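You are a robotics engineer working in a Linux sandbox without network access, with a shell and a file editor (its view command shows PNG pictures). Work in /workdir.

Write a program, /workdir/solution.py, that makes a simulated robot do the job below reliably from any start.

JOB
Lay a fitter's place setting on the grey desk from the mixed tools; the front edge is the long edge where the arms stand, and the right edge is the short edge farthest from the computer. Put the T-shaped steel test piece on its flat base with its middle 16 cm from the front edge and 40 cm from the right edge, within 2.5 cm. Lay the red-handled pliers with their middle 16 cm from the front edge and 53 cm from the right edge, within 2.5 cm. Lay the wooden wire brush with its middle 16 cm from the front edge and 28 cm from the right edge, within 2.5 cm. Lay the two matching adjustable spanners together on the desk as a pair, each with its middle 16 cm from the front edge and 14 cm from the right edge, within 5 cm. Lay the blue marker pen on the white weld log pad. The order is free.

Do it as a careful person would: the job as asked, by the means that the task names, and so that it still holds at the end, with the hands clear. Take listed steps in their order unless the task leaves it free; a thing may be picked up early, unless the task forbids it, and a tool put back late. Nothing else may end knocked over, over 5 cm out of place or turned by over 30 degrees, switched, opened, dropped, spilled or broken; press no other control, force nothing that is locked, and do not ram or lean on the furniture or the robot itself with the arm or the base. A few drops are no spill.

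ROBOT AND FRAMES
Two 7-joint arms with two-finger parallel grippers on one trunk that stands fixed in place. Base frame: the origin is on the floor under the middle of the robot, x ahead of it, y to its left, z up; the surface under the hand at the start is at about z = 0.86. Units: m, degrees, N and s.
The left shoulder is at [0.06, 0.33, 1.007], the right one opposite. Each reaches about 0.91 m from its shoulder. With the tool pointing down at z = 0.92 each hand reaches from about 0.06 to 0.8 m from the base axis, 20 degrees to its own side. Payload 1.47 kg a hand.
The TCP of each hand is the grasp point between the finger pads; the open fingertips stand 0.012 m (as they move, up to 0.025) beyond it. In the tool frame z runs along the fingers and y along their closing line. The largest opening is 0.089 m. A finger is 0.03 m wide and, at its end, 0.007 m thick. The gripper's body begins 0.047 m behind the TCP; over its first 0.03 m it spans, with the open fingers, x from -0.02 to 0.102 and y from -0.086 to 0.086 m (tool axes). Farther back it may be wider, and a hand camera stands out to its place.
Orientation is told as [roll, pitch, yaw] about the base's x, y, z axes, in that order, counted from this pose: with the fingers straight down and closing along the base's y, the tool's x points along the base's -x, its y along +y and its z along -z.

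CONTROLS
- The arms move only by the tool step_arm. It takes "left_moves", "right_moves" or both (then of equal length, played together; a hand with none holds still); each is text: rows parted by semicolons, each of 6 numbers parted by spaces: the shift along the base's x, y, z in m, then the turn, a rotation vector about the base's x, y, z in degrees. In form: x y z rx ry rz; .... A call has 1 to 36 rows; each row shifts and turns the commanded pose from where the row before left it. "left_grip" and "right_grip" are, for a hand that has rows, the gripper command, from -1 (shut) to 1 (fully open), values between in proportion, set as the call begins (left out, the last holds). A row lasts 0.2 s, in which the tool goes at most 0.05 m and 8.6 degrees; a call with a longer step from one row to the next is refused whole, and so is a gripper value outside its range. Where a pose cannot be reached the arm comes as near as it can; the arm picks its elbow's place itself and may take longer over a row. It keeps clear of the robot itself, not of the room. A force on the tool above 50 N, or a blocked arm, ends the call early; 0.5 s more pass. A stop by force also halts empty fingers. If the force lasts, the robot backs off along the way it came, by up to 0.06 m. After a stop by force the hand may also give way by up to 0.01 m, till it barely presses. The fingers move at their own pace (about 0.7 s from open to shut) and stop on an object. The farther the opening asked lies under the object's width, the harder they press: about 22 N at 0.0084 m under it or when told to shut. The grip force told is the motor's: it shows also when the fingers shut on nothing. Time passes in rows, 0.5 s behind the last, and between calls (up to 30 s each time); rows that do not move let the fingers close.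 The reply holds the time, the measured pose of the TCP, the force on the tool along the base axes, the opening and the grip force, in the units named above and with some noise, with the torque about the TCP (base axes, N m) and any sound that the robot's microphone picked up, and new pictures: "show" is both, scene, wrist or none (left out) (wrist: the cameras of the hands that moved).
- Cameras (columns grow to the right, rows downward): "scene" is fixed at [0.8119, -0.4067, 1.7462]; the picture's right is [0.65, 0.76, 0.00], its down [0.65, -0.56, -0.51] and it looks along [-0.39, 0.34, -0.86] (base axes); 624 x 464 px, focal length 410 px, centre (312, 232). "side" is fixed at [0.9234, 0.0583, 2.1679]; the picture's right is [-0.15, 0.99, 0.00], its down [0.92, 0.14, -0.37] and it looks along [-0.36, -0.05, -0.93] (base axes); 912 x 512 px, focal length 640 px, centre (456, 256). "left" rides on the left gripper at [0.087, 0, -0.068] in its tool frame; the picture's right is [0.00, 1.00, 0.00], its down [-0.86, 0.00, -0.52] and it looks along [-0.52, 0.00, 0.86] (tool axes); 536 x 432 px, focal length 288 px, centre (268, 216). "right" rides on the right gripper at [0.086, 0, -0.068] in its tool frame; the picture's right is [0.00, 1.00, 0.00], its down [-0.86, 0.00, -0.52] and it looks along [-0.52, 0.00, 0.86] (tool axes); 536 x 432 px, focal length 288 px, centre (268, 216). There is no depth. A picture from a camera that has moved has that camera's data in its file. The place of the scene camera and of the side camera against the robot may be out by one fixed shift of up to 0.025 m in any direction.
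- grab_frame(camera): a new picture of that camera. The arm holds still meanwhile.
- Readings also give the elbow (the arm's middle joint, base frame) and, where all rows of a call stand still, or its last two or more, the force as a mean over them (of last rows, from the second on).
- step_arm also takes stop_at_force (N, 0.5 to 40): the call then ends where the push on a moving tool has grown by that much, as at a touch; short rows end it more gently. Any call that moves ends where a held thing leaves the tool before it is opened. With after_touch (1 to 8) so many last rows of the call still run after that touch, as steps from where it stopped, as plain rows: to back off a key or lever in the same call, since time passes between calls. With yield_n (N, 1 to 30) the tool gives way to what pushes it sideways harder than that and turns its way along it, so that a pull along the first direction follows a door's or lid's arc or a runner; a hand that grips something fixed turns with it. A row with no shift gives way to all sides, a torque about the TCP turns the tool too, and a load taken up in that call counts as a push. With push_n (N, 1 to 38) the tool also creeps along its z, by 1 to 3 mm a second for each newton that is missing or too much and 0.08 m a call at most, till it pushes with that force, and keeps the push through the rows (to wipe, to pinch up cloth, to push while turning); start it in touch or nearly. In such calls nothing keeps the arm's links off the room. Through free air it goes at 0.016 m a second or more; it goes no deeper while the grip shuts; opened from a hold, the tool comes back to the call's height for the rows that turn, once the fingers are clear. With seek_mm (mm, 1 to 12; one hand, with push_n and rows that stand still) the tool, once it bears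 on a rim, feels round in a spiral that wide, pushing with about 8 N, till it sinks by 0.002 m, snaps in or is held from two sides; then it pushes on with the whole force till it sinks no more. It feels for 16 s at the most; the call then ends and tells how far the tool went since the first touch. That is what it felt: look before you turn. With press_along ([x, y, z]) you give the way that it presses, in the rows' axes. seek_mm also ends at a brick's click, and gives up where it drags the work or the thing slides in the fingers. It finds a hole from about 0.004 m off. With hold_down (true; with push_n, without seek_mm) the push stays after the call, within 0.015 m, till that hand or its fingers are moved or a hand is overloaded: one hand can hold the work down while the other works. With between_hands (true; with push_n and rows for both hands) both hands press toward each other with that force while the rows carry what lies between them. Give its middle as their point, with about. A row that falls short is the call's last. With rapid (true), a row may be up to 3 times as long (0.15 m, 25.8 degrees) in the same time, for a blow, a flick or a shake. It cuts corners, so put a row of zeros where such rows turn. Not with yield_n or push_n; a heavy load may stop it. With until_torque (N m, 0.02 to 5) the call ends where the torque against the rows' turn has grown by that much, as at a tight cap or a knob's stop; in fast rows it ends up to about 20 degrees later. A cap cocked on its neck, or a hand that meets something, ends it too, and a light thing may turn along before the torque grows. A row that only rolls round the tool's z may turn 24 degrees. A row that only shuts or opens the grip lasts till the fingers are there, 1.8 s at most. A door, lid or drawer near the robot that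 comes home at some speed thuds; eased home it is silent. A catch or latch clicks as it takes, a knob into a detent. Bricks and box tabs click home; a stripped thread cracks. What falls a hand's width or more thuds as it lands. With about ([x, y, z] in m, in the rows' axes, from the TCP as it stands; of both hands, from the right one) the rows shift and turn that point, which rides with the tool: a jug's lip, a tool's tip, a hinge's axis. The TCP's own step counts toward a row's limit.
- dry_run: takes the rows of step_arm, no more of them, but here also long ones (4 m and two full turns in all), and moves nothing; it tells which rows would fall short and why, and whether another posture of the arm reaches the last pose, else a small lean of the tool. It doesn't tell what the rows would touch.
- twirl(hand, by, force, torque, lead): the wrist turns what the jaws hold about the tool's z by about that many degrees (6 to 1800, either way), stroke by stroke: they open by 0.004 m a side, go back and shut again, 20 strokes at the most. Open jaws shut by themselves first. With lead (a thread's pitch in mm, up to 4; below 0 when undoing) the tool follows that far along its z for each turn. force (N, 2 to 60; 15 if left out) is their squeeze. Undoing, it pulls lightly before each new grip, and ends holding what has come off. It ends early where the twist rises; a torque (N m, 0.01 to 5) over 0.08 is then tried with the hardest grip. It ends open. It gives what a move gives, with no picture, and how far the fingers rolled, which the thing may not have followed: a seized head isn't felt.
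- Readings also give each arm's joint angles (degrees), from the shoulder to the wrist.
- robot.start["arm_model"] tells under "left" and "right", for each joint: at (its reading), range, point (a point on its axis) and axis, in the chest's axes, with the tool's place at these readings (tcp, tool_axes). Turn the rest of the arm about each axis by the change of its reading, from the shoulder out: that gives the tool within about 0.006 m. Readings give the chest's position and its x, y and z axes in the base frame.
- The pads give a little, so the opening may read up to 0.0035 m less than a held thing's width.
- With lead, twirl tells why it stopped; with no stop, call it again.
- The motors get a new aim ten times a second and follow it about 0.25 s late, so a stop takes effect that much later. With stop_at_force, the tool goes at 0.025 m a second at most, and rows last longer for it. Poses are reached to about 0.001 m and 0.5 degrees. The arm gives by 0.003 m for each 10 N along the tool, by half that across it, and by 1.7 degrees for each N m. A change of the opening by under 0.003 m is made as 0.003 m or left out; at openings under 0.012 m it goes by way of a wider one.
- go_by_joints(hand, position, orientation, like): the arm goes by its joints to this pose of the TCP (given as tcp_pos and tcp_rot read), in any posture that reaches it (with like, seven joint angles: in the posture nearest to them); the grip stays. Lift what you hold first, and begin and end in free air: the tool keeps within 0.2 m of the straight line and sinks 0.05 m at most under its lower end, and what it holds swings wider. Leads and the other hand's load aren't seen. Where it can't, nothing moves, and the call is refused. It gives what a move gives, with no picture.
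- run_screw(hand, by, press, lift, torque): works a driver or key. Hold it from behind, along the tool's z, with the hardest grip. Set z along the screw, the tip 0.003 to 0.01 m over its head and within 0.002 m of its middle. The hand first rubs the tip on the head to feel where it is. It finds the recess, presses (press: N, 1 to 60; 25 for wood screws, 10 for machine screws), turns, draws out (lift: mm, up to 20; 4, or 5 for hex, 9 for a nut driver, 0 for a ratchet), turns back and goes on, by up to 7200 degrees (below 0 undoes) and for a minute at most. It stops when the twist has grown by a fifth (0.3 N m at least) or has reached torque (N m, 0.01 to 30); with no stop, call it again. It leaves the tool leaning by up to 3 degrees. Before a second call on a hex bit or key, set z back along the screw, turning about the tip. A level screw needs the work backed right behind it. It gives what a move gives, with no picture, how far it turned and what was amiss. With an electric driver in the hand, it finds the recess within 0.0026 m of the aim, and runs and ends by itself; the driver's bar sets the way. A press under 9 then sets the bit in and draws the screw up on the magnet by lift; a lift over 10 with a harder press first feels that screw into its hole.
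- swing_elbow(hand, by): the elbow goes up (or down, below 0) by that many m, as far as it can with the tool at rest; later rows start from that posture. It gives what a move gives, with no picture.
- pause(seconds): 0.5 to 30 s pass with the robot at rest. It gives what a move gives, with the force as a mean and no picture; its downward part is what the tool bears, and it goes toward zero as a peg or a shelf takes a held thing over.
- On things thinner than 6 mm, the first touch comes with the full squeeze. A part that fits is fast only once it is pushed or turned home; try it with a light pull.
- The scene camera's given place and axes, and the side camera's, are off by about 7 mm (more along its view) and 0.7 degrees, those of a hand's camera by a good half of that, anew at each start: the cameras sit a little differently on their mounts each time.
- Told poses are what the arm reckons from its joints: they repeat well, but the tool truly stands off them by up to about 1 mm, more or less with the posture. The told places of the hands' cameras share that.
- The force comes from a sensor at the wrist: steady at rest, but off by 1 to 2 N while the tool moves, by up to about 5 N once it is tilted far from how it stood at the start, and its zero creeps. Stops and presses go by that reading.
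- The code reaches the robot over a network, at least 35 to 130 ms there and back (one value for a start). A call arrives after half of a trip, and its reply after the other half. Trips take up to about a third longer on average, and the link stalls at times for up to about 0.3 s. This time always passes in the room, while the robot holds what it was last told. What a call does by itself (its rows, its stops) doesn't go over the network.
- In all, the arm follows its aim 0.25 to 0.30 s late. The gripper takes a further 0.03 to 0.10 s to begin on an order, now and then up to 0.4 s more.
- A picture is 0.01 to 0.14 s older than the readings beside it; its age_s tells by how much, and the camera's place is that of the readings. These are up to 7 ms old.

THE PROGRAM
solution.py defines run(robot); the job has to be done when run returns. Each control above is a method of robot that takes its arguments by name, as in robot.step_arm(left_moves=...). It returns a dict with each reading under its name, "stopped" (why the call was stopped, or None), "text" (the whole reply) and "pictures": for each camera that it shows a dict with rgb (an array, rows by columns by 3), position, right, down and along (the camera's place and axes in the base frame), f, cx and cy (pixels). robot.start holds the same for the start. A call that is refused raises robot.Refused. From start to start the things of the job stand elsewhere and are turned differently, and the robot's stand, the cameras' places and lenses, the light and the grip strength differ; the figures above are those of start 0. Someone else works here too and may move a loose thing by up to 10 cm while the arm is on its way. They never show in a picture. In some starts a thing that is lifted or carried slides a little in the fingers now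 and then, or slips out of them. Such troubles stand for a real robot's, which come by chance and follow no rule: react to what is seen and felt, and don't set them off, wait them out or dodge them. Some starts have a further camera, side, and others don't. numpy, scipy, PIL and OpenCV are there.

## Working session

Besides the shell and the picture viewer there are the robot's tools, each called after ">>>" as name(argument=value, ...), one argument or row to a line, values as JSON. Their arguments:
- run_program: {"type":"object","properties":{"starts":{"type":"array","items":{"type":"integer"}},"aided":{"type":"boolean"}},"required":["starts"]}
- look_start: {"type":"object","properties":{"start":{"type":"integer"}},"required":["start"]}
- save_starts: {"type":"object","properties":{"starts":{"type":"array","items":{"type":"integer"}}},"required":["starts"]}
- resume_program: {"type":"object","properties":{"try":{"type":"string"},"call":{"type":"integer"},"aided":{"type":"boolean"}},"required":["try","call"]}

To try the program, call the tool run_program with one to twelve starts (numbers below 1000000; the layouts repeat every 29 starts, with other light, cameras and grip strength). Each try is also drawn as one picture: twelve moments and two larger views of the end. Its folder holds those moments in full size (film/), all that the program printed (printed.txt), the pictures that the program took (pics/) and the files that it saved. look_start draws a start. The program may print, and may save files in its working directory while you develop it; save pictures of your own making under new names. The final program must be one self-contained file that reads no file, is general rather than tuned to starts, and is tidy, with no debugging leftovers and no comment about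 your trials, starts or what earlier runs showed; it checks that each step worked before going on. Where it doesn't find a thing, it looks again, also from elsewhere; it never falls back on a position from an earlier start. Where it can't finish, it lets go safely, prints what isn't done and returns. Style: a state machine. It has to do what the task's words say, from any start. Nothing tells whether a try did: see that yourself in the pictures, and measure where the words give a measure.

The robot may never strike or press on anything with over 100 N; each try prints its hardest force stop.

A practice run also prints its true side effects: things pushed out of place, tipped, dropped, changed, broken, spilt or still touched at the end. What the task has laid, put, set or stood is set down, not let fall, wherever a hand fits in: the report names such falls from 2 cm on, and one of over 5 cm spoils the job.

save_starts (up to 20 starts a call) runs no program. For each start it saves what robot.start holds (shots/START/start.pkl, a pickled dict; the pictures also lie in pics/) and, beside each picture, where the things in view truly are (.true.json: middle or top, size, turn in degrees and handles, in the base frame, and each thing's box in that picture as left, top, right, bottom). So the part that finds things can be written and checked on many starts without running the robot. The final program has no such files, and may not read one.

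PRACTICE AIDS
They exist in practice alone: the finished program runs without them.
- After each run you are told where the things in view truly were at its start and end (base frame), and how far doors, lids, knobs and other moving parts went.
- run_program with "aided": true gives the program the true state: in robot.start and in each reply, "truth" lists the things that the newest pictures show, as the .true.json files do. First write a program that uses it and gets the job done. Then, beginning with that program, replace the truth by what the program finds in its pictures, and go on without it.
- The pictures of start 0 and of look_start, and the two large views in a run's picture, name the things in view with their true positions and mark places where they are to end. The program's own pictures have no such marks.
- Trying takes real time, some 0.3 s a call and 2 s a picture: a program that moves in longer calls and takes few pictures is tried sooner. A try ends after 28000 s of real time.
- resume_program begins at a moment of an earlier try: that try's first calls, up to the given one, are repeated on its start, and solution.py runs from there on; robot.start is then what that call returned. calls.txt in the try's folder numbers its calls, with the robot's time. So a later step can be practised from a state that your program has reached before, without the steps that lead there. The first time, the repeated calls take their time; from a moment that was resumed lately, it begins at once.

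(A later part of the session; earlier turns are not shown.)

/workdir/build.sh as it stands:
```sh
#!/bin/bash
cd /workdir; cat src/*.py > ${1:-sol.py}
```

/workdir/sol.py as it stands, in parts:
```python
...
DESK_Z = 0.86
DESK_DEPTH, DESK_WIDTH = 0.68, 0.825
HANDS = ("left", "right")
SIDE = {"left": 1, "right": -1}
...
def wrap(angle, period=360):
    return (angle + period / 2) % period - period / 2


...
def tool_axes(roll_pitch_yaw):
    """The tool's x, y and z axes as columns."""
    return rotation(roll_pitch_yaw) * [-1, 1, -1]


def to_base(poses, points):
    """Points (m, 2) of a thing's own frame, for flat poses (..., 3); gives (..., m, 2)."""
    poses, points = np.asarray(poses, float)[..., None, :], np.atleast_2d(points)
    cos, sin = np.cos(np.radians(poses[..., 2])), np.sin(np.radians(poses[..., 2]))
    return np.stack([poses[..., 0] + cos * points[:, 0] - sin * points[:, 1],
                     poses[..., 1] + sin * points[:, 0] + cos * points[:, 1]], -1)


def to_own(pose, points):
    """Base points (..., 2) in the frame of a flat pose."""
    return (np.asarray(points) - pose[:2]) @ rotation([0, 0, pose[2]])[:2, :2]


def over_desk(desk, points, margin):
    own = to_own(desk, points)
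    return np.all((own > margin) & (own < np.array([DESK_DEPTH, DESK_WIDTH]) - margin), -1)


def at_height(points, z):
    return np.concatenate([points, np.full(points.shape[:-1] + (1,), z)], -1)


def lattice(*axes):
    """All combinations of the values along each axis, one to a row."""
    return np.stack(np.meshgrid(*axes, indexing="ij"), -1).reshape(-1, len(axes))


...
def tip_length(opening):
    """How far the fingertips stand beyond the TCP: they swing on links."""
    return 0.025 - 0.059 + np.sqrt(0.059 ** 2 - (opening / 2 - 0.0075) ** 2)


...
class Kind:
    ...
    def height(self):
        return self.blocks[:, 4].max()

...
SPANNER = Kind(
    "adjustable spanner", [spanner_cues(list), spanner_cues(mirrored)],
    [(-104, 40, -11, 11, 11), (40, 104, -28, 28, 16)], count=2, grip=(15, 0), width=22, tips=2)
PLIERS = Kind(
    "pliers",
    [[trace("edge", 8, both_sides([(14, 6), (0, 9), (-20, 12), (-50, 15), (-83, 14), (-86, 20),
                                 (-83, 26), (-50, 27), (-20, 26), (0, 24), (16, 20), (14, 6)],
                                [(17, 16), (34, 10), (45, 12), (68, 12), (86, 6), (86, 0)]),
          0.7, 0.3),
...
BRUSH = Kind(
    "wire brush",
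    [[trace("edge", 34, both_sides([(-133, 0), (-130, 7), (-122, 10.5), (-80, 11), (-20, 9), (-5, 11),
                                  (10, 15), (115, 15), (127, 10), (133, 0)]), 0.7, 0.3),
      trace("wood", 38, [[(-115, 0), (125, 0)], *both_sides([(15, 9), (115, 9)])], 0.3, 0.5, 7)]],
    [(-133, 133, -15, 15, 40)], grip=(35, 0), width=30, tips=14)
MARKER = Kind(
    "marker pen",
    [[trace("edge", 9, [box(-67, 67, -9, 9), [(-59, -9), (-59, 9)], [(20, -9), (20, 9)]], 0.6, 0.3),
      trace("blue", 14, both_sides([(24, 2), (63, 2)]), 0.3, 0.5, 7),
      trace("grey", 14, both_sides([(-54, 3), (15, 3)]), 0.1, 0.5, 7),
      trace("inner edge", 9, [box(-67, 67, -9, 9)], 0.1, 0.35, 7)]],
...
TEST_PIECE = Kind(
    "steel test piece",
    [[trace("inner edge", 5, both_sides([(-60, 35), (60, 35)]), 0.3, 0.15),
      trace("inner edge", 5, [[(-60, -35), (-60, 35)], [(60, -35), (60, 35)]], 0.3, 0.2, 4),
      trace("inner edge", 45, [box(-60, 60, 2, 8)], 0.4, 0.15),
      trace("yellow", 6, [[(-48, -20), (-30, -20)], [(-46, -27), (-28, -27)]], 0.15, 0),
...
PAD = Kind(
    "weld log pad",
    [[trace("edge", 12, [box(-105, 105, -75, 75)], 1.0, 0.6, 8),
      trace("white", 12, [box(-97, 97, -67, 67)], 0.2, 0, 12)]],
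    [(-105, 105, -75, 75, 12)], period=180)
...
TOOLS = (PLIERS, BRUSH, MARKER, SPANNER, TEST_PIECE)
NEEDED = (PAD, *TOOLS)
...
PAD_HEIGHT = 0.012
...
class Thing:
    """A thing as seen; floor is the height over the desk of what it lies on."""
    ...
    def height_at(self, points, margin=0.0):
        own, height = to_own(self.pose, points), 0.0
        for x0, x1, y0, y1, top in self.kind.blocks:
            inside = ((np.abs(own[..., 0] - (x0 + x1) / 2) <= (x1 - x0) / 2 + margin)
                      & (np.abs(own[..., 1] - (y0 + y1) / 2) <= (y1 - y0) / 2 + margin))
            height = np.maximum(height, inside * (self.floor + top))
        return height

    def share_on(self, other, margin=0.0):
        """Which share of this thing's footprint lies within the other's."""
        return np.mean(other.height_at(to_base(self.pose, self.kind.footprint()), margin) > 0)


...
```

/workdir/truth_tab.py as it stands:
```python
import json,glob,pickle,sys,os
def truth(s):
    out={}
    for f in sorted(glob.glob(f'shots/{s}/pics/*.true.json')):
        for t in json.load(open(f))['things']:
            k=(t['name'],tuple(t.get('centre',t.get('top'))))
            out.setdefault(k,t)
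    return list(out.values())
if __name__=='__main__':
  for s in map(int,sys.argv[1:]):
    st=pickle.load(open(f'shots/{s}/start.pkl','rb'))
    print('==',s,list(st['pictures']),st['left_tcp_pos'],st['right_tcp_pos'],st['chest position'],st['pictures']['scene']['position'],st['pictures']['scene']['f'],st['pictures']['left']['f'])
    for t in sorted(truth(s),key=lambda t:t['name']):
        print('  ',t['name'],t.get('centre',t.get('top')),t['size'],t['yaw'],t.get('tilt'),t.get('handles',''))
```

```bash
cd /workdir; cat > src/e_places.py <<'E'


# ---------------------------------------------------------------------------------------------
# Where the things belong

FROM_FRONT = 0.16
FROM_RIGHT = {PLIERS: 0.53, TEST_PIECE: 0.40, BRUSH: 0.28, SPANNER: 0.14}
ALLOWED = {PLIERS: 0.025, TEST_PIECE: 0.025, BRUSH: 0.025, SPANNER: 0.05}
PAIR_SPACING = 0.064


@dataclass
class Goal:
    pose: np.ndarray
    cost: float
    floor: float = 0.0


class Scene:
    """The desk and the things on it, as last seen."""

    def __init__(self, desk, things):
        self.desk, self.things = desk, things

    def all_of(self, *kinds):
        return [thing for thing in self.things if thing.kind in kinds]

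    def missing(self):
        return [kind for kind in NEEDED if len(self.all_of(kind)) < kind.count]

    def on_desk(self, from_front, from_right, yaw=0.0):
        return np.r_[to_base(self.desk, [from_front, from_right])[0], self.desk[2] + yaw]

    def off_place(self, thing):
        place = self.on_desk(FROM_FRONT, FROM_RIGHT[thing.kind])
        return np.linalg.norm(thing.pose[:2] - place[:2])

    def in_place(self, thing, reserve=0.01):
        """Whether a tool lies as asked, with a reserve for the error of sight."""
        if thing.kind is MARKER:
            ends = to_base(thing.pose, [(-0.068, 0), (0.068, 0)])
            return any(np.all(pad.height_at(ends, 0.01 - reserve) > 0) for pad in self.all_of(PAD))
        alone = all(thing.share_on(other) < 0.04 for other in self.things if other is not thing)
        return alone and self.off_place(thing) <= ALLOWED[thing.kind] - reserve

    def out_of_place(self, reserve=0.01):
        return [thing for thing in self.all_of(*TOOLS) if not self.in_place(thing, reserve)]

    def goals(self, thing):
        """The poses at which a tool may end, the neatest the cheapest."""
        if thing.kind is MARKER:
            return [Goal(np.r_[to_base(pad.pose, [along, 0])[0], pad.pose[2] + yaw],
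                         3 * abs(along) + 0.003 * abs(wrap(yaw, 180)), PAD_HEIGHT)
                    for pad in self.all_of(PAD) for along in (0, -0.025, 0.025)
                    for yaw in range(0, 360, 15) if abs(wrap(yaw, 180)) <= 45]
        sides, yaws = [(0, 0)], [(0, 0), (180, 0)]
        if thing.kind is TEST_PIECE:
            yaws += [(90, 0.3), (270, 0.3)]
        if thing.kind is SPANNER:
            sides = [(-PAIR_SPACING / 2, 0), (PAIR_SPACING / 2, 0.1)]
            for mate in self.all_of(SPANNER):
                if mate is not thing and self.in_place(mate):
                    turn = mate.pose[2] - self.desk[2]
                    yaws = [(yaw, 1.5 * (abs(wrap(yaw - turn)) > 90)) for yaw, _ in yaws]
        shifts = [(0, 0), (0, -0.006), (0, 0.006), (-0.01, 0), (0.01, 0)]
        return [Goal(self.on_desk(FROM_FRONT + dx, FROM_RIGHT[thing.kind] + side + dy, yaw),
                     side_cost + yaw_cost + 60 * np.hypot(dx, dy))
                for side, side_cost in sides for yaw, yaw_cost in yaws for dx, dy in shifts]

    def halts(self, thing):
        """Free spots in easy reach, where a tool can be set down and taken anew."""
        goals = self.goals(thing)
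        if not goals:
            return []
        goal = min(goals, key=lambda goal: goal.cost)
        period = 360 if thing.kind is SPANNER else 180
        shoulder = SHOULDERS["left" if goal.pose[1] > 0 else "right"]
        others = [other for other in self.things if other is not thing]
        others += [Thing(other.kind, place.pose) for other in self.out_of_place()
                   if other.kind is not thing.kind for place in self.goals(other)[:1]]
        relief, halts = Relief(others, self.desk, 0.035), []
        for x, y, yaw in lattice(np.arange(0.12, 0.5, 0.06), np.arange(0.12, 0.72, 0.06),
                                 np.arange(0, 360, 30)):
            pose = self.on_desk(x, y, yaw)
            points = to_base(pose, thing.kind.footprint())
            turn = abs(wrap(pose[2] - goal.pose[2], period))
            if (0.3 < np.linalg.norm(pose[:2] - shoulder[:2]) < 0.6 and turn <= 120
                    and over_desk(self.desk, points, 0.02).all() and not relief.at(points).any()):
                way = np.linalg.norm(pose[:2] - goal.pose[:2]) + np.linalg.norm(pose[:2] - thing.pose[:2])
                halts.append(Goal(pose, 0.8 + 0.5 * way + 0.001 * turn))
        return halts


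class Relief:
    """A map of the heights over the desk, with every thing grown by a margin.

    What lies more than a little beyond the far edge or the front edge counts as a wall."""
    CELL = 0.004

    def __init__(self, things, desk, margin):
        self.first = desk[:2] - 0.3
        cells = np.moveaxis(np.indices((325, 360)), 0, -1) * self.CELL + self.first
        from_front = to_own(desk, cells)[..., 0]
        self.heights = 1.0 * ((from_front < -0.09) | (from_front > DESK_DEPTH + 0.045))
        for thing in things:
            row, column = np.maximum(0, ((thing.pose[:2] - self.first) / self.CELL).astype(int) - 45)
            near = np.s_[row:row + 91, column:column + 91]
            self.heights[near] = np.maximum(self.heights[near], thing.height_at(cells[near], margin))

    def at(self, points):
        index = np.round((points[..., :2] - self.first) / self.CELL).astype(int)
        index = np.clip(index, 0, np.array(self.heights.shape) - 1)
        return self.heights[index[..., 0], index[..., 1]]
E
cat > src/f_plan.py <<'E'


# ---------------------------------------------------------------------------------------------
# Planning a move: the hand, its grip on the thing, the goal and the route

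SHOULDERS = {hand: np.array([0.06, 0.33 * SIDE[hand], 1.007]) for hand in HANDS}
WRIST_BEHIND_TCP, WRIST_ASIDE = 0.247, 0.076
SPAN_LIMITS = (0.15, 0.643)
TWIST_LIMIT = 168
FINGER_PLAY = 0.009
HOVER = 0.09
LEAST_LIFT = 0.028


def wrist_span(hand, poses):
    """The distance from the shoulder to the wrist at hand poses (n, 6)."""
    along = tool_axes(poses[:, 3:])[..., 2]
    to_shoulder = SHOULDERS[hand] - poses[:, :3] + WRIST_BEHIND_TCP * along
    axial = (to_shoulder * along).sum(-1)
    return np.hypot(axial, np.sqrt((to_shoulder ** 2).sum(-1) - axial ** 2) - WRIST_ASIDE)


def easy_yaw(hand, poses):
    """The hand's yaw with its last joint at mid-range: the camera points away from the shoulder."""
    outward = poses[..., :2] - SHOULDERS[hand][:2]
    return np.degrees(np.arctan2(outward[..., 1], outward[..., 0])) + 180 * SIDE[hand]


def strain(hand, poses):
    """A cost for working near the limits of the arm; infinite beyond them."""
    span, twist = wrist_span(hand, poses), np.abs(poses[:, 5] - easy_yaw(hand, poses))
    cost = (8 * np.maximum(0, span - 0.62) + 4 * np.maximum(0, 0.22 - span)
            + 0.008 * np.maximum(0, twist - 125))
    within = (span > SPAN_LIMITS[0]) & (span < SPAN_LIMITS[1]) & (twist < TWIST_LIMIT)
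    return np.where(within, cost, np.inf)


def hand_outline(opening):
    """Points on the fingers, the palm and the camera, in the tool frame."""
    tip, points = tip_length(opening), []
    for behind_tip, thickness in ((0, 0.008), (0.018, 0.011), (0.033, 0.028), (0.05, 0.042)):
        across = opening / 2 + np.linspace(0, thickness, 3)
        points.append(lattice([-0.014, 0, 0.014], np.r_[across, -across], [tip - behind_tip]))
    points.append(lattice(np.linspace(-0.02, 0.102, 7), np.linspace(-0.04, 0.04, 5), [-0.047]))
    points.append(lattice([-0.045, 0.115], np.linspace(-0.05, 0.05, 5), [-0.077]))
    return np.concatenate(points)


def grips_for(kind):
    """Hand poses in the thing's frame (z over its floor) and their costs.

    The hand leans to reach far or near things; its lowest corner then sets its height."""
    shifts = (0, -0.015, -0.035) if kind is SPANNER else (0, -0.015, 0.015)
    shift, roll, pitch, flip = lattice(shifts, [0, -4, 4, -8, 8, -12, 12, -17, 17, -22, 22],
                                       [-14, -7, 0, 7, 14, 21, 28, 35, 42], [0, 180]).T
    axes = tool_axes(np.c_[roll, pitch, flip])
    corners = np.concatenate([lattice([-0.0135, 0.0135], [-w / 2 - 0.007, w / 2 + 0.007], [tip_length(w)])
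                              for w in (kind.width, kind.width + 2 * FINGER_PLAY)])
    depth = -(axes[:, 2] @ corners.T).min(1)
    bite = min(0.01, (kind.height - kind.tips) / 3)
    contact = np.c_[-0.009 * np.clip(pitch / 15, -1, 1), 0 * pitch, 0 * pitch + 0.025 - bite]
    place = kind.grip + np.c_[shift, 0 * shift] - np.einsum("nij,nj->ni", axes, contact)[:, :2]
    costs = 15 * np.abs(shift) + 0.02 * np.abs(roll) + 0.0005 * roll ** 2 + 0.006 * np.abs(pitch)
    return np.c_[place, kind.tips + depth, roll, pitch, flip], costs


def hand_poses(grips, poses, floor):
    """Hand poses for grips (n, 6) on a thing at flat poses (n, 3) or (3,)."""
    grips, poses = np.broadcast_arrays(np.atleast_2d(grips), np.c_[np.atleast_2d(poses)][:, [0, 1, 2] * 2])
    cos, sin = np.cos(np.radians(poses[:, 2])), np.sin(np.radians(poses[:, 2]))
    return grips + np.c_[poses[:, 0] + (cos - 1) * grips[:, 0] - sin * grips[:, 1],
                         poses[:, 1] + sin * grips[:, 0] + (cos - 1) * grips[:, 1],
                         0 * cos + DESK_Z + floor, 0 * cos, 0 * cos, poses[:, 2]]


def unwound(hand, poses):
    """The same hand poses, with the yaw counted within the range of the last joint."""
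    poses, easy = poses.copy(), easy_yaw(hand, poses)
    poses[:, 5] = easy + wrap(poses[:, 5] - easy)
    return poses


def backed_off(poses, distance):
    """Hand poses drawn back along the fingers."""
    return poses - distance * np.concatenate([tool_axes(poses[..., 3:])[..., 2], 0 * poses[..., 3:]], -1)


def raised(poses, height):
    return poses + np.array([0, 0, height, 0, 0, 0])


@dataclass
class Plan:
    """pick and place are hand poses; route holds the hand poses in between, with the thing lifted."""
    thing: Thing
    hand: str
    grip: np.ndarray
    goal: Goal
    pick: np.ndarray
    place: np.ndarray
    cost: float
    route: list = field(default_factory=list)

    @property
    def opening(self):
        return self.thing.kind.width + 2 * FINGER_PLAY

    def clear_of(self, pose):
        """The hand pose from which the fingers slide onto the thing."""
        return backed_off(pose, self.thing.kind.height - self.thing.kind.tips + 0.012)

    def hover_over(self, pose):
        """The hand pose from which the camera sees the whole thing, drawn in if need be."""
        hover = backed_off(pose, HOVER)
        inward = SHOULDERS[self.hand][:2] - hover[:2]
        excess = max(0.0, wrist_span(self.hand, hover[None])[0] - 0.63)
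        hover[:2] += 1.1 * excess * inward / np.linalg.norm(inward)
        return hover

    def follow(self, thing):
        """Aim at the thing where it has just been seen."""
        pick = hand_poses(self.grip, thing.pose, thing.floor)[0]
        pick[5] = self.pick[5] + wrap(pick[5] - self.pick[5])
        self.route[0] = np.r_[pick[:2], self.route[0][2], pick[3:]]
        self.thing, self.pick = thing, pick


class Planner:
    """Plans the move of one thing among the others."""

    def __init__(self, scene, thing):
        self.scene, self.thing = scene, thing
        others = [other for other in scene.things if other is not thing]
        self.tight, self.wide = (Relief(others, scene.desk, margin) for margin in (0.002, 0.01))
        self.grips, self.costs = grips_for(thing.kind)
        outline = hand_outline(thing.kind.width + 2 * FINGER_PLAY)
        self.outlines = self.grips[:, None, :3] + outline @ tool_axes(self.grips[:, 3:]).transpose(0, 2, 1)

    def rate(self, hand, chosen, pose, floor):
        """The hand poses of the chosen grips on the thing at a pose, and what they cost there."""
        poses = unwound(hand, hand_poses(self.grips[chosen], pose, floor))
        costs = np.maximum(strain(hand, poses), strain(hand, raised(poses, LEAST_LIFT)))
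        reached = np.isfinite(costs)
        outlines = self.outlines[chosen[reached]]
        points = to_base(pose, outlines[..., :2].reshape(-1, 2)).reshape(outlines[..., :2].shape)
        heights = outlines[..., 2] + floor + 0.001
        costs[reached] += np.where((self.tight.at(points) > heights).any(1), np.inf,
                                   0.3 * (self.wide.at(points) > heights).any(1))
        return poses, costs

    def options(self, goals, hand_costs):
        """The best grip of either hand for each goal that is free, the cheapest first."""
        thing, plans = self.thing, []
        footprint = thing.kind.footprint(spacing=0.006)
        goals = [goal for goal in goals
                 if self.tight.at(to_base(goal.pose, footprint)).max() <= goal.floor]
        for hand in HANDS:
            picks, costs = self.rate(hand, np.arange(len(self.grips)), thing.pose, thing.floor)
            costs += self.costs + hand_costs[hand]
            chosen = np.argsort(costs)[:min(150, np.isfinite(costs).sum())]
            for goal in goals if len(chosen) else []:
                places, totals = self.rate(hand, chosen, goal.pose, goal.floor)
                totals += costs[chosen] + goal.cost + 0.001 * np.abs(places[:, 5] - picks[chosen, 5])
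                for flip in (0, 180):
                    best = np.argmin(np.where(self.grips[chosen, 5] == flip, totals, np.inf))
                    if np.isfinite(totals[best]) and self.grips[chosen[best], 5] == flip:
                        plans.append(Plan(thing, hand, self.grips[chosen[best]], goal,
                                          picks[chosen[best]], places[best], totals[best]))
        return sorted(plans, key=lambda plan: plan.cost)

    def add_route(self, plan):
        """Give the plan the route that keeps the thing lowest and least over other things."""
        kind, desk = self.thing.kind, self.scene.desk
        bulk = hand_outline(kind.width) @ tool_axes(plan.grip[3:]).T + plan.grip[:3]
        points = np.r_[at_height(kind.footprint(spacing=0.015), 0.0), bulk[bulk[:, 2] < 0.05][::2]]
        flat = to_own(plan.grip[[0, 1, 5]], points[:, :2])
        start, end = plan.pick[[0, 1, 5]], plan.place[[0, 1, 5]]
        vias = to_base(desk, lattice(np.arange(0.08, 0.62, 0.06), np.arange(0.08, 0.78, 0.06)))
        vias = np.r_[vias, np.linspace(start[:2], end[:2], 7)]
        detours = np.linalg.norm(vias - start[:2], axis=1) + np.linalg.norm(vias - end[:2], axis=1)
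        middle, best = (start[2] + end[2]) / 2, np.inf
        for via, detour in zip(vias[np.argsort(detours)], np.sort(detours)):
            if detour >= best:
                break
            for yaws in ((middle, middle), (start[2],) * 2, (end[2],) * 2, (start[2], end[2])):
                corners = np.array([start, [*via, yaws[0]], [*via, yaws[1]], end])
                path = in_steps(corners, np.array([0.02, 0.02, 8]))
                swept = to_base(path, flat)
                under = self.wide.at(swept)
                lift = max(LEAST_LIFT + self.thing.floor, (under - points[:, 2]).max() + 0.018)
                over = (under > points[:, 2] + max(self.thing.floor, plan.goal.floor)).any(1).sum()
                off_desk = (~over_desk(desk, path[:, :2], 0.03)).sum()
                cost = (detour + 12 * (lift - LEAST_LIFT) + 0.02 * (over + off_desk)
                        + 0.05 * (yaws[0] != yaws[1]))
                if cost < best and lift < 0.2:
                    poses = np.tile(raised(plan.grip, DESK_Z + lift), (len(path) + 4, 1))
                    poses[:, [0, 1, 5]] = np.r_[corners, path]
                    if np.isfinite(strain(plan.hand, poses)).all():
                        best, plan.route = cost, list(poses[:4])
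        plan.cost += 0.5 * best
        return plan


def in_steps(corners, step):
    """The points after the first of a path through corners, at most a step apart."""
    path = [np.linspace(a, b, int(np.ceil(np.max(np.abs(b - a) / step))) + 1)[1:]
            for a, b in zip(corners[:-1], corners[1:])]
    return np.concatenate(path + [corners[-1:]])
E
./build.sh; cat > t_plan.py <<'E'
import sol,sys,time,numpy as np
from truth_tab import truth
np.set_printoptions(precision=2,suppress=True,linewidth=200)
def scene_of(s):
    T=truth(s); tt=[t for t in T if 'desk' in t['name']][0]['top']; desk=np.r_[np.array(tt[:2])-[.34,.30],0]
    K={k.name.replace('plain ',''):k for k in sol.KINDS}
    th=[sol.Thing(K[t['name']],np.r_[t['centre'][:2],t['yaw']]+([0,.008,0] if t['name']=='pliers' else 0),1) for t in T if t['name'] in K]
    return sol.Scene(desk,th)
if __name__=='__main__':
  for s in map(int,sys.argv[1:]):
    sc=scene_of(s); t=time.time(); out=[]
    for step in range(12):
        todo=sc.out_of_place()
        if not todo: break
        best=[]
        for th in todo:
            P=sol.Planner(sc,th); hc={'left':0,'right':0}
            o=P.options(sc.goals(th),hc)
            if not o or o[0].cost>1.2: o=sorted(o+P.options(sc.halts(th),hc),key=lambda p:p.cost)
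            best+=[P.add_route(p) for p in o[:2]]
        best=[p for p in best if np.isfinite(p.cost)]
        if not best: out.append('STUCK '+str([t.kind.name for t in todo])); break
        p=min(best,key=lambda p:p.cost)
        p.thing.pose=p.goal.pose; p.thing.floor=p.goal.floor
        out.append(f"{p.thing.kind.name[:3]}{p.hand[0].upper()}{'' if sc.in_place(p.thing) else '*'}(r{p.grip[3]:.0f} p{p.grip[4]:.0f} t{p.place[5]-p.pick[5]:.0f} h{(p.route[1][2]-p.grip[2]-.86)*1000:.0f})")
    print(s,round(time.time()-t),' '.join(out))
E
python3 t_plan.py $(seq 0 28)
```

```text
0 2 marL(r0 p0 t11 h30) steR(r0 p0 t-90 h28) pliL(r0 p0 t0 h28) adjR(r0 p0 t-0 h28) wirR(r0 p0 t-0 h28) adjR(r0 p0 t-0 h34)
1 2 pliL(r0 p0 t0 h28) steR(r0 p0 t-90 h28) wirR(r0 p7 t-0 h28) adjR(r0 p7 t-11 h28) marL(r0 p0 t-61 h30) adjL(r0 p21 t-10 h58)
2 2 marL(r0 p0 t3 h30) wirR(r0 p0 t0 h28) steL(r0 p0 t90 h28) pliL(r0 p0 t0 h28) adjL(r0 p28 t-8 h34) adjR(r8 p0 t-90 h34)
3 2 pliL(r0 p0 t0 h28) wirR(r0 p0 t-0 h28) marL(r0 p0 t-13 h30) adjR(r0 p14 t0 h28) steL(r4 p0 t-90 h28) adjR(r4 p21 t-12 h34)
4 1 pliL(r0 p0 t0 h28) steL(r0 p0 t90 h28) marL(r0 p7 t90 h30) adjR(r0 p28 t29 h28) wirR(r0 p35 t-0 h28) adjL(r0 p28 t-13 h58)
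5 1 steR(r0 p0 t-90 h28) pliL(r0 p0 t0 h28) adjR(r0 p7 t7 h28) marL(r0 p-7 t-29 h30) wirR(r0 p21 t-0 h28) adjR(r-4 p0 t15 h34)
6 2 pliL(r0 p0 t0 h28) steR(r0 p0 t-90 h28) wirR(r0 p0 t-0 h28) adjR(r0 p0 t18 h28) marL(r0 p0 t86 h30) adjR(r0 p21 t-34 h34)
7 2 pliL(r0 p0 t0 h28) adjR(r0 p0 t-12 h28) steL(r0 p0 t-90 h28) marL(r0 p14 t16 h30) wirR(r0 p21 t0 h28) adjR*(r0 p28 t-89 h28) adjR(r0 p0 t-90 h34)
8 2 wirR(r0 p0 t-0 h28) steR(r0 p0 t-90 h28) pliL(r0 p0 t0 h28) adjR(r0 p0 t22 h28) marL(r0 p14 t-12 h30) adjR*(r0 p28 t-83 h28) adjR(r0 p0 t-90 h34)
9 2 wirR(r0 p0 t-0 h28) steR(r0 p0 t-90 h28) pliL(r0 p0 t0 h28) marL(r-4 p0 t-122 h30) adjR(r0 p21 t11 h34) adjR(r17 p0 t-101 h34)
10 3 steR(r0 p0 t-90 h28) pliL(r0 p0 t0 h28) wirR(r0 p0 t0 h29) adjR(r0 p0 t0 h28) marL(r0 p7 t-36 h30) adjL(r0 p0 t-196 h58)
11 2 pliL(r0 p0 t0 h28) wirR(r0 p0 t-0 h28) marL(r0 p0 t-78 h30) steL(r0 p0 t-90 h28) adjR(r0 p14 t1 h28) adjR(r0 p-7 t-180 h28)
12 1 pliL(r0 p0 t0 h28) steL(r0 p0 t-90 h28) wirR(r0 p0 t-0 h28) adjR(r0 p7 t18 h28) marL(r0 p0 t-33 h30) adjR(r4 p21 t-78 h34)
13 2 steR(r0 p0 t-90 h28) pliL(r0 p0 t0 h28) adjR(r0 p0 t0 h28) wirR(r0 p0 t0 h28) marL(r0 p0 t43 h30) adjR(r0 p-14 t-179 h34)
14 2 pliL(r0 p0 t0 h28) steR(r0 p0 t-90 h28) marL(r0 p0 t72 h30) wirR(r0 p0 t0 h28) adjR(r0 p7 t29 h28) adjL(r0 p0 t-180 h58)
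15 2 steL(r0 p0 t-90 h28) pliL(r0 p0 t0 h28) wirR(r0 p0 t-0 h28) adjR(r0 p7 t30 h28) marL(r0 p14 t1 h30) adjL(r0 p28 t37 h58)
16 2 wirR(r0 p0 t-0 h28) steL(r0 p0 t-90 h28) pliL(r0 p0 t0 h28) adjR(r0 p0 t4 h28) marL(r0 p14 t-56 h30) adjR(r0 p-7 t-180 h34)
17 2 pliL(r0 p0 t0 h28) wirR(r0 p0 t-0 h28) adjR(r0 p0 t-13 h28) steL(r0 p0 t-90 h28) marL(r4 p21 t75 h30) adjR*(r0 p14 t102 h28) adjR(r0 p0 t60 h34)
18 1 pliL(r0 p0 t0 h28) steL(r0 p0 t-90 h28) marL(r0 p0 t85 h30) adjR(r0 p14 t14 h28) wirR(r0 p14 t-0 h28) adjR(r0 p28 t179 h34)
19 2 pliL(r0 p0 t0 h28) steR(r0 p0 t90 h28) wirR(r0 p0 t-0 h28) adjR(r0 p0 t-1 h28) marL(r0 p0 t31 h30) adjL(r-8 p21 t-172 h34)
20 1 pliL(r0 p0 t0 h28) steL(r0 p0 t-90 h28) marL(r0 p21 t-24 h30) wirR(r0 p28 t0 h28) adjL(r0 p35 t5 h28) adjR(r0 p35 t-27 h34)
21 2 wirR(r0 p0 t0 h28) steR(r0 p0 t-90 h28) marL(r0 p0 t36 h30) pliL(r0 p0 t0 h28) adjR(r0 p14 t19 h28) adjR*(r0 p28 t73 h28) adjR(r0 p0 t90 h34)
22 1 pliL(r0 p0 t0 h28) wirR(r0 p0 t0 h28) steL(r0 p0 t-90 h28) marL(r0 p-7 t-16 h30) adjR(r0 p14 t-0 h28) adjL(r0 p35 t9 h34)
23 1 steR(r0 p0 t-90 h28) pliL(r0 p7 t0 h28) wirR(r0 p0 t-0 h28) marL(r0 p0 t89 h30) adjR(r0 p21 t-14 h28) adjL(r0 p35 t-12 h58)
24 1 steL(r0 p0 t-90 h28) pliL(r0 p0 t0 h28) adjR(r0 p0 t57 h28) marL(r0 p-7 t51 h30) wirR(r0 p21 t-0 h28) adjL(r-8 p0 t-84 h58)
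25 2 wirR(r0 p0 t-0 h28) steR(r0 p0 t-90 h28) pliL(r0 p0 t0 h28) marL(r0 p-7 t61 h30) adjR(r0 p14 t-48 h28) adjR*(r0 p14 t122 h28) adjR(r0 p0 t30 h34)
26 3 pliL(r0 p0 t0 h28) wirR(r0 p0 t-0 h29) steL(r0 p0 t90 h28) adjR(r0 p7 t-0 h28) marL(r0 p0 t-57 h30) adjL(r-17 p21 t-151 h58)
27 1 pliL(r0 p0 t0 h28) steR(r0 p0 t-90 h28) adjR(r0 p0 t13 h28) wirR(r0 p14 t0 h28) marL(r0 p21 t-37 h30) adjR(r0 p-14 t-174 h34)
28 2 steR(r0 p0 t-90 h28) adjR(r0 p0 t8 h28) wirR(r0 p0 t0 h28) pliL(r0 p0 t0 h28) marL(r0 p-7 t-30 h30) adjL(r0 p0 t-103 h58)
```

```bash
cd /workdir && cat build.sh && wc -l src/*.py && cat src/a_base.py src/b_view.py
```

```text
#!/bin/bash
cd /workdir; cat src/*.py > ${1:-sol.py}
   71 src/a_base.py
  165 src/b_view.py
  159 src/c_kinds.py
  128 src/d_find.py
  113 src/e_places.py
  208 src/f_plan.py
  844 total
"""Lay a fitter's place setting on the grey desk.

The hand cameras find the desk and the tools by their outlines and colours. A state machine then
takes one tool after another to its place and looks again after every step.
Lengths are in metres, angles in degrees, and everything is told in the base frame.
"""
import itertools
from dataclasses import dataclass, field

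import cv2
import numpy as np
from scipy.spatial.transform import Rotation

DESK_Z = 0.86
DESK_DEPTH, DESK_WIDTH = 0.68, 0.825
HANDS = ("left", "right")
SIDE = {"left": 1, "right": -1}
FULLY_OPEN = 0.089


# ---------------------------------------------------------------------------------------------
# Geometry. A flat pose is (x, y, yaw); a hand pose is (x, y, z, roll, pitch, yaw).

def wrap(angle, period=360):
    return (angle + period / 2) % period - period / 2


def rotation(roll_pitch_yaw):
    return Rotation.from_euler("xyz", roll_pitch_yaw, degrees=True).as_matrix()


def tool_axes(roll_pitch_yaw):
    """The tool's x, y and z axes as columns."""
    return rotation(roll_pitch_yaw) * [-1, 1, -1]


def to_base(poses, points):
    """Points (m, 2) of a thing's own frame, for flat poses (..., 3); gives (..., m, 2)."""
    poses, points = np.asarray(poses, float)[..., None, :], np.atleast_2d(points)
    cos, sin = np.cos(np.radians(poses[..., 2])), np.sin(np.radians(poses[..., 2]))
    return np.stack([poses[..., 0] + cos * points[:, 0] - sin * points[:, 1],
                     poses[..., 1] + sin * points[:, 0] + cos * points[:, 1]], -1)


def to_own(pose, points):
    """Base points (..., 2) in the frame of a flat pose."""
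    return (np.asarray(points) - pose[:2]) @ rotation([0, 0, pose[2]])[:2, :2]


def over_desk(desk, points, margin):
    own = to_own(desk, points)
    return np.all((own > margin) & (own < np.array([DESK_DEPTH, DESK_WIDTH]) - margin), -1)


def at_height(points, z):
    return np.concatenate([points, np.full(points.shape[:-1] + (1,), z)], -1)


def lattice(*axes):
    """All combinations of the values along each axis, one to a row."""
    return np.stack(np.meshgrid(*axes, indexing="ij"), -1).reshape(-1, len(axes))


def climb(score, start, step, rounds):
    """The best parameters near start, by ever finer lattices; score(rows, scale) rates rows."""
    best = np.array(start, float)
    around = lattice(*[np.arange(-2, 3)] * len(best)) * step
    for scale in 0.5 ** np.arange(rounds):
        trials = best + around * scale
        best = trials[np.argmax(score(trials, scale))]
    return best


# ---------------------------------------------------------------------------------------------
# Hand cameras

# Straight pieces of an open finger's silhouette: tool x, y beyond the pad, z (mm).
FINGER_SILHOUETTE = [((15.1, 7.8, -5), (14.9, 7.6, 8)), ((14.5, 7.5, 10.6), (14.5, 3, 10.6)),
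                     ((10, 0.7, 11.1), (-11, 0.7, 11.1)), ((-14.9, 0.3, 7), (-14.9, 0.3, -12))]

# Logarithms of red over green and of blue over green, taken against the grey of the desk.
COLOURS = {"red": lambda r, b: (r - 0.35) / 0.2,
           "wood": lambda r, b: np.minimum((r - 0.08) / 0.08, (-b - 0.08) / 0.08),
           "blue": lambda r, b: (b - r - 0.3) / 0.2,
           "yellow": lambda r, b: np.minimum((-b - 0.1) / 0.15, (0.15 - r) / 0.05),
           "grey": lambda r, b: (0.3 - np.abs(r - b)) / 0.1}


def tip_length(opening):
    """How far the fingertips stand beyond the TCP: they swing on links."""
    return 0.025 - 0.059 + np.sqrt(0.059 ** 2 - (opening / 2 - 0.0075) ** 2)


def lookup(image, pixels):
    """Bilinear values of an image at pixels (..., m, 2); zero outside it."""
    flat = pixels.reshape(-1, pixels.shape[-2], 2).astype(np.float32)
    values = cv2.remap(image, flat, None, cv2.INTER_LINEAR, borderMode=cv2.BORDER_CONSTANT)
    return values.reshape(pixels.shape[:-1] + (-1,))


class Shot:
    """A picture of a hand camera with the state of that hand."""

    def __init__(self, reply, hand):
        picture = reply["pictures"][hand]
        self.hand = hand
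        self.rgb = np.asarray(picture["rgb"], np.float32)
        self.position = np.array(picture["position"], float)
        self.axes = np.array([picture[axis] for axis in ("right", "down", "along")], float)
        self.focal = picture["f"]
        self.centre = np.array([picture["cx"], picture["cy"]]) - 0.5
        self.tcp = np.array(reply[hand + "_tcp_pos"], float)
        self.tool = tool_axes(reply[hand + "_tcp_rot"])
        self.opening = reply[hand + "_grip_width"]

    def in_camera(self, points):
        return (points - self.position) @ self.axes.T

    def pixels(self, in_camera):
        return in_camera[..., :2] / np.maximum(in_camera[..., 2:], 0.01) * self.focal + self.centre

    def finger_points(self, points, side):
        """Base points of a finger, given as tool x, y beyond its pad and z."""
        points = (points + [0, self.opening / 2, 0]) * [1, side, 1]
        return self.tcp + points @ self.tool.T


class Mount:
    """How a hand camera truly sits and tints, measured on its pictures of the open fingers."""

    def __init__(self, shots):
        grey = np.mean([shot.rgb.mean(2) for shot in shots], 0)
        shot = shots[0]
        ends = np.array(FINGER_SILHOUETTE) / 1000
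        points = np.linspace(ends[:, 0], ends[:, 1], 10, axis=1)
        points = shot.in_camera(np.array([shot.finger_points(points, side) for side in (-1, 1)]))
        along = np.gradient(shot.pixels(points), axis=2) * np.array([1, -1])[:, None, None, None]
        outward = (along[..., ::-1] * [1, -1]).reshape(-1, 2)
        outward /= np.linalg.norm(outward, axis=1, keepdims=True)
        points = points.reshape(-1, 3)

        def contrast(trials, scale):
            moved = points - trials[:, None, :3]
            moved[..., :2] += np.radians(trials[:, None, 3:]) * moved[..., 1::-1] * [-1, 1]
            pixels, width = shot.pixels(moved), max(0.7, 6 * scale)
            soft = cv2.GaussianBlur(grey, (0, 0), width)
            step = lookup(soft, pixels + width * outward) - lookup(soft, pixels - width * outward)
            return step.mean((1, 2))

        fit = climb(contrast, np.zeros(4), [0.003, 0.003, 0.005, 0.6], 7)
        self.shift, self.twist = fit[:3], fit[3]
        above_fingers = np.concatenate([shot.rgb[:250:5, ::5].reshape(-1, 3) for shot in shots])
        bright = above_fingers[above_fingers.sum(1) > np.median(above_fingers.sum(1))]
        self.tint = np.median(bright / bright.mean(1, keepdims=True), 0)


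class View:
    """A shot made ready for matching: corrected camera, and layers of edges and colours."""

    def __init__(self, shot, mount):
        self.shot = shot
        shot.position = shot.position + mount.shift @ shot.axes
        shot.axes = rotation([0, 0, mount.twist]) @ shot.axes
        self.shrink(min(1.0, (shot.position[2] - DESK_Z) / shot.focal / 0.0011))
        rgb = shot.rgb / mount.tint + 10
        light = np.log(rgb.mean(2))
        logs = np.log(cv2.GaussianBlur(rgb, (0, 0), 0.8))
        red, blue = logs[..., 0] - logs[..., 1], logs[..., 2] - logs[..., 1]
        self.seen = self.beside_fingers()
        self.layers = {name: np.clip(rule(red, blue), 0, 1) for name, rule in COLOURS.items()}
        self.layers["edge"], self.layers["busy"] = self.edges([light, red, blue])
        self.layers["white"] = np.clip((light - np.median(light[self.seen > 0])) / 0.2, 0, 1)
        self.layers["dark"] = np.clip((cv2.GaussianBlur(light, (0, 0), 6) - light) / 0.2, 0, 1)

    def keep_to(self, desk):
        """Add a layer without the desk's own edges and those beyond it, for the grey things."""
        shot = self.shot
        rows, columns = np.indices(self.seen.shape)
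        offset = (np.stack([columns, rows], -1) - shot.centre) / shot.focal
        rays = at_height(offset, 1.0) @ shot.axes
        length = (shot.position[2] - DESK_Z) / np.maximum(-rays[..., 2:], 1e-3)
        inside = over_desk(desk, shot.position[:2] + length * rays[..., :2], 0.008)
        self.layers["inner edge"] = self.layers["edge"] * inside[..., None]
        self.layers["busy"] *= inside

    def shrink(self, factor):
        """Close pictures are made coarser, so that edges are as wide in all of them."""
        shot, factor = self.shot, max(0.5, np.round(8 * factor) / 8)
        shot.rgb = cv2.resize(shot.rgb, None, fx=factor, fy=factor, interpolation=cv2.INTER_AREA)
        shot.focal, shot.centre = shot.focal * factor, (shot.centre + 0.5) * factor - 0.5

    def beside_fingers(self):
        shot = self.shot
        tip = tip_length(shot.opening)
        hull = np.r_[lattice([-0.018, 0.018], [-0.002, 0.011], [tip + 0.002, tip - 0.03]),
                     lattice([-0.018, 0.02], [-0.012, 0.035], [tip - 0.05])]
        seen = np.zeros(shot.rgb.shape[:2], np.float32)
        seen[1:int(0.92 * len(seen)), 1:-1] = 1
        for side in (-1, 1):
            pixels = shot.pixels(shot.in_camera(shot.finger_points(hull, side)))
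            cv2.fillConvexPoly(seen, cv2.convexHull(pixels.round().astype(np.int32)), 0)
        return cv2.erode(seen, np.ones((5, 5), np.uint8))

    def edges(self, channels):
        """Each pixel's edge as (cos, sin) of twice its normal's angle on a level plane."""
        def gradient_tensor(blur):
            gradients = (np.gradient(cv2.GaussianBlur(one, (0, 0), blur)) for one in channels)
            return sum((right + 1j * down) ** 2 for down, right in gradients)

        shot, tensor = self.shot, gradient_tensor(0.9)
        normal, steep = np.angle(tensor) / 2, np.sqrt(np.abs(tensor))
        sharp = np.maximum(0, steep - np.sqrt(np.abs(gradient_tensor(5))))
        floor = max(0.01, 2 * np.median(steep[self.seen > 0]))
        crest = steep / (cv2.dilate(steep, np.ones((5, 5), np.uint8)) + 1e-6)
        strength = sharp ** 2 / (sharp ** 2 + floor ** 2) * np.minimum(1, 1.4 * crest)
        rows, columns = np.indices(steep.shape)
        across = np.stack([np.cos(normal), np.sin(normal)], -1)
        offset = (np.stack([columns, rows], -1) - shot.centre) / shot.focal
        plane = np.dstack([across, -(across * offset).sum(-1)]) @ shot.axes
        angle = 2 * np.arctan2(plane[..., 1], plane[..., 0])
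        edge = np.dstack([np.cos(angle), np.sin(angle)]) * strength[..., None]
        busy = sharp ** 2 / (sharp ** 2 + (3 * floor) ** 2)
        return edge.astype(np.float32), busy.astype(np.float32)


def blend(views, layer, points):
    """A layer's values at base points (..., m, 3), near views counting most, and what is seen."""
    total = weights = 0
    for view in views:
        in_camera = view.shot.in_camera(points)
        pixels = view.shot.pixels(in_camera)
        distance = np.linalg.norm(in_camera, axis=-1, keepdims=True)
        steep = view.shot.position[2] - points[..., 2:] > 0.45 * distance
        weight = lookup(view.seen, pixels) * (steep & (in_camera[..., 2:] > 0.02)) / distance ** 4
        total, weights = total + weight * lookup(view.layers[layer], pixels), weights + weight
    return total / (weights + 1e-6), weights[..., 0] > 1e-3
```

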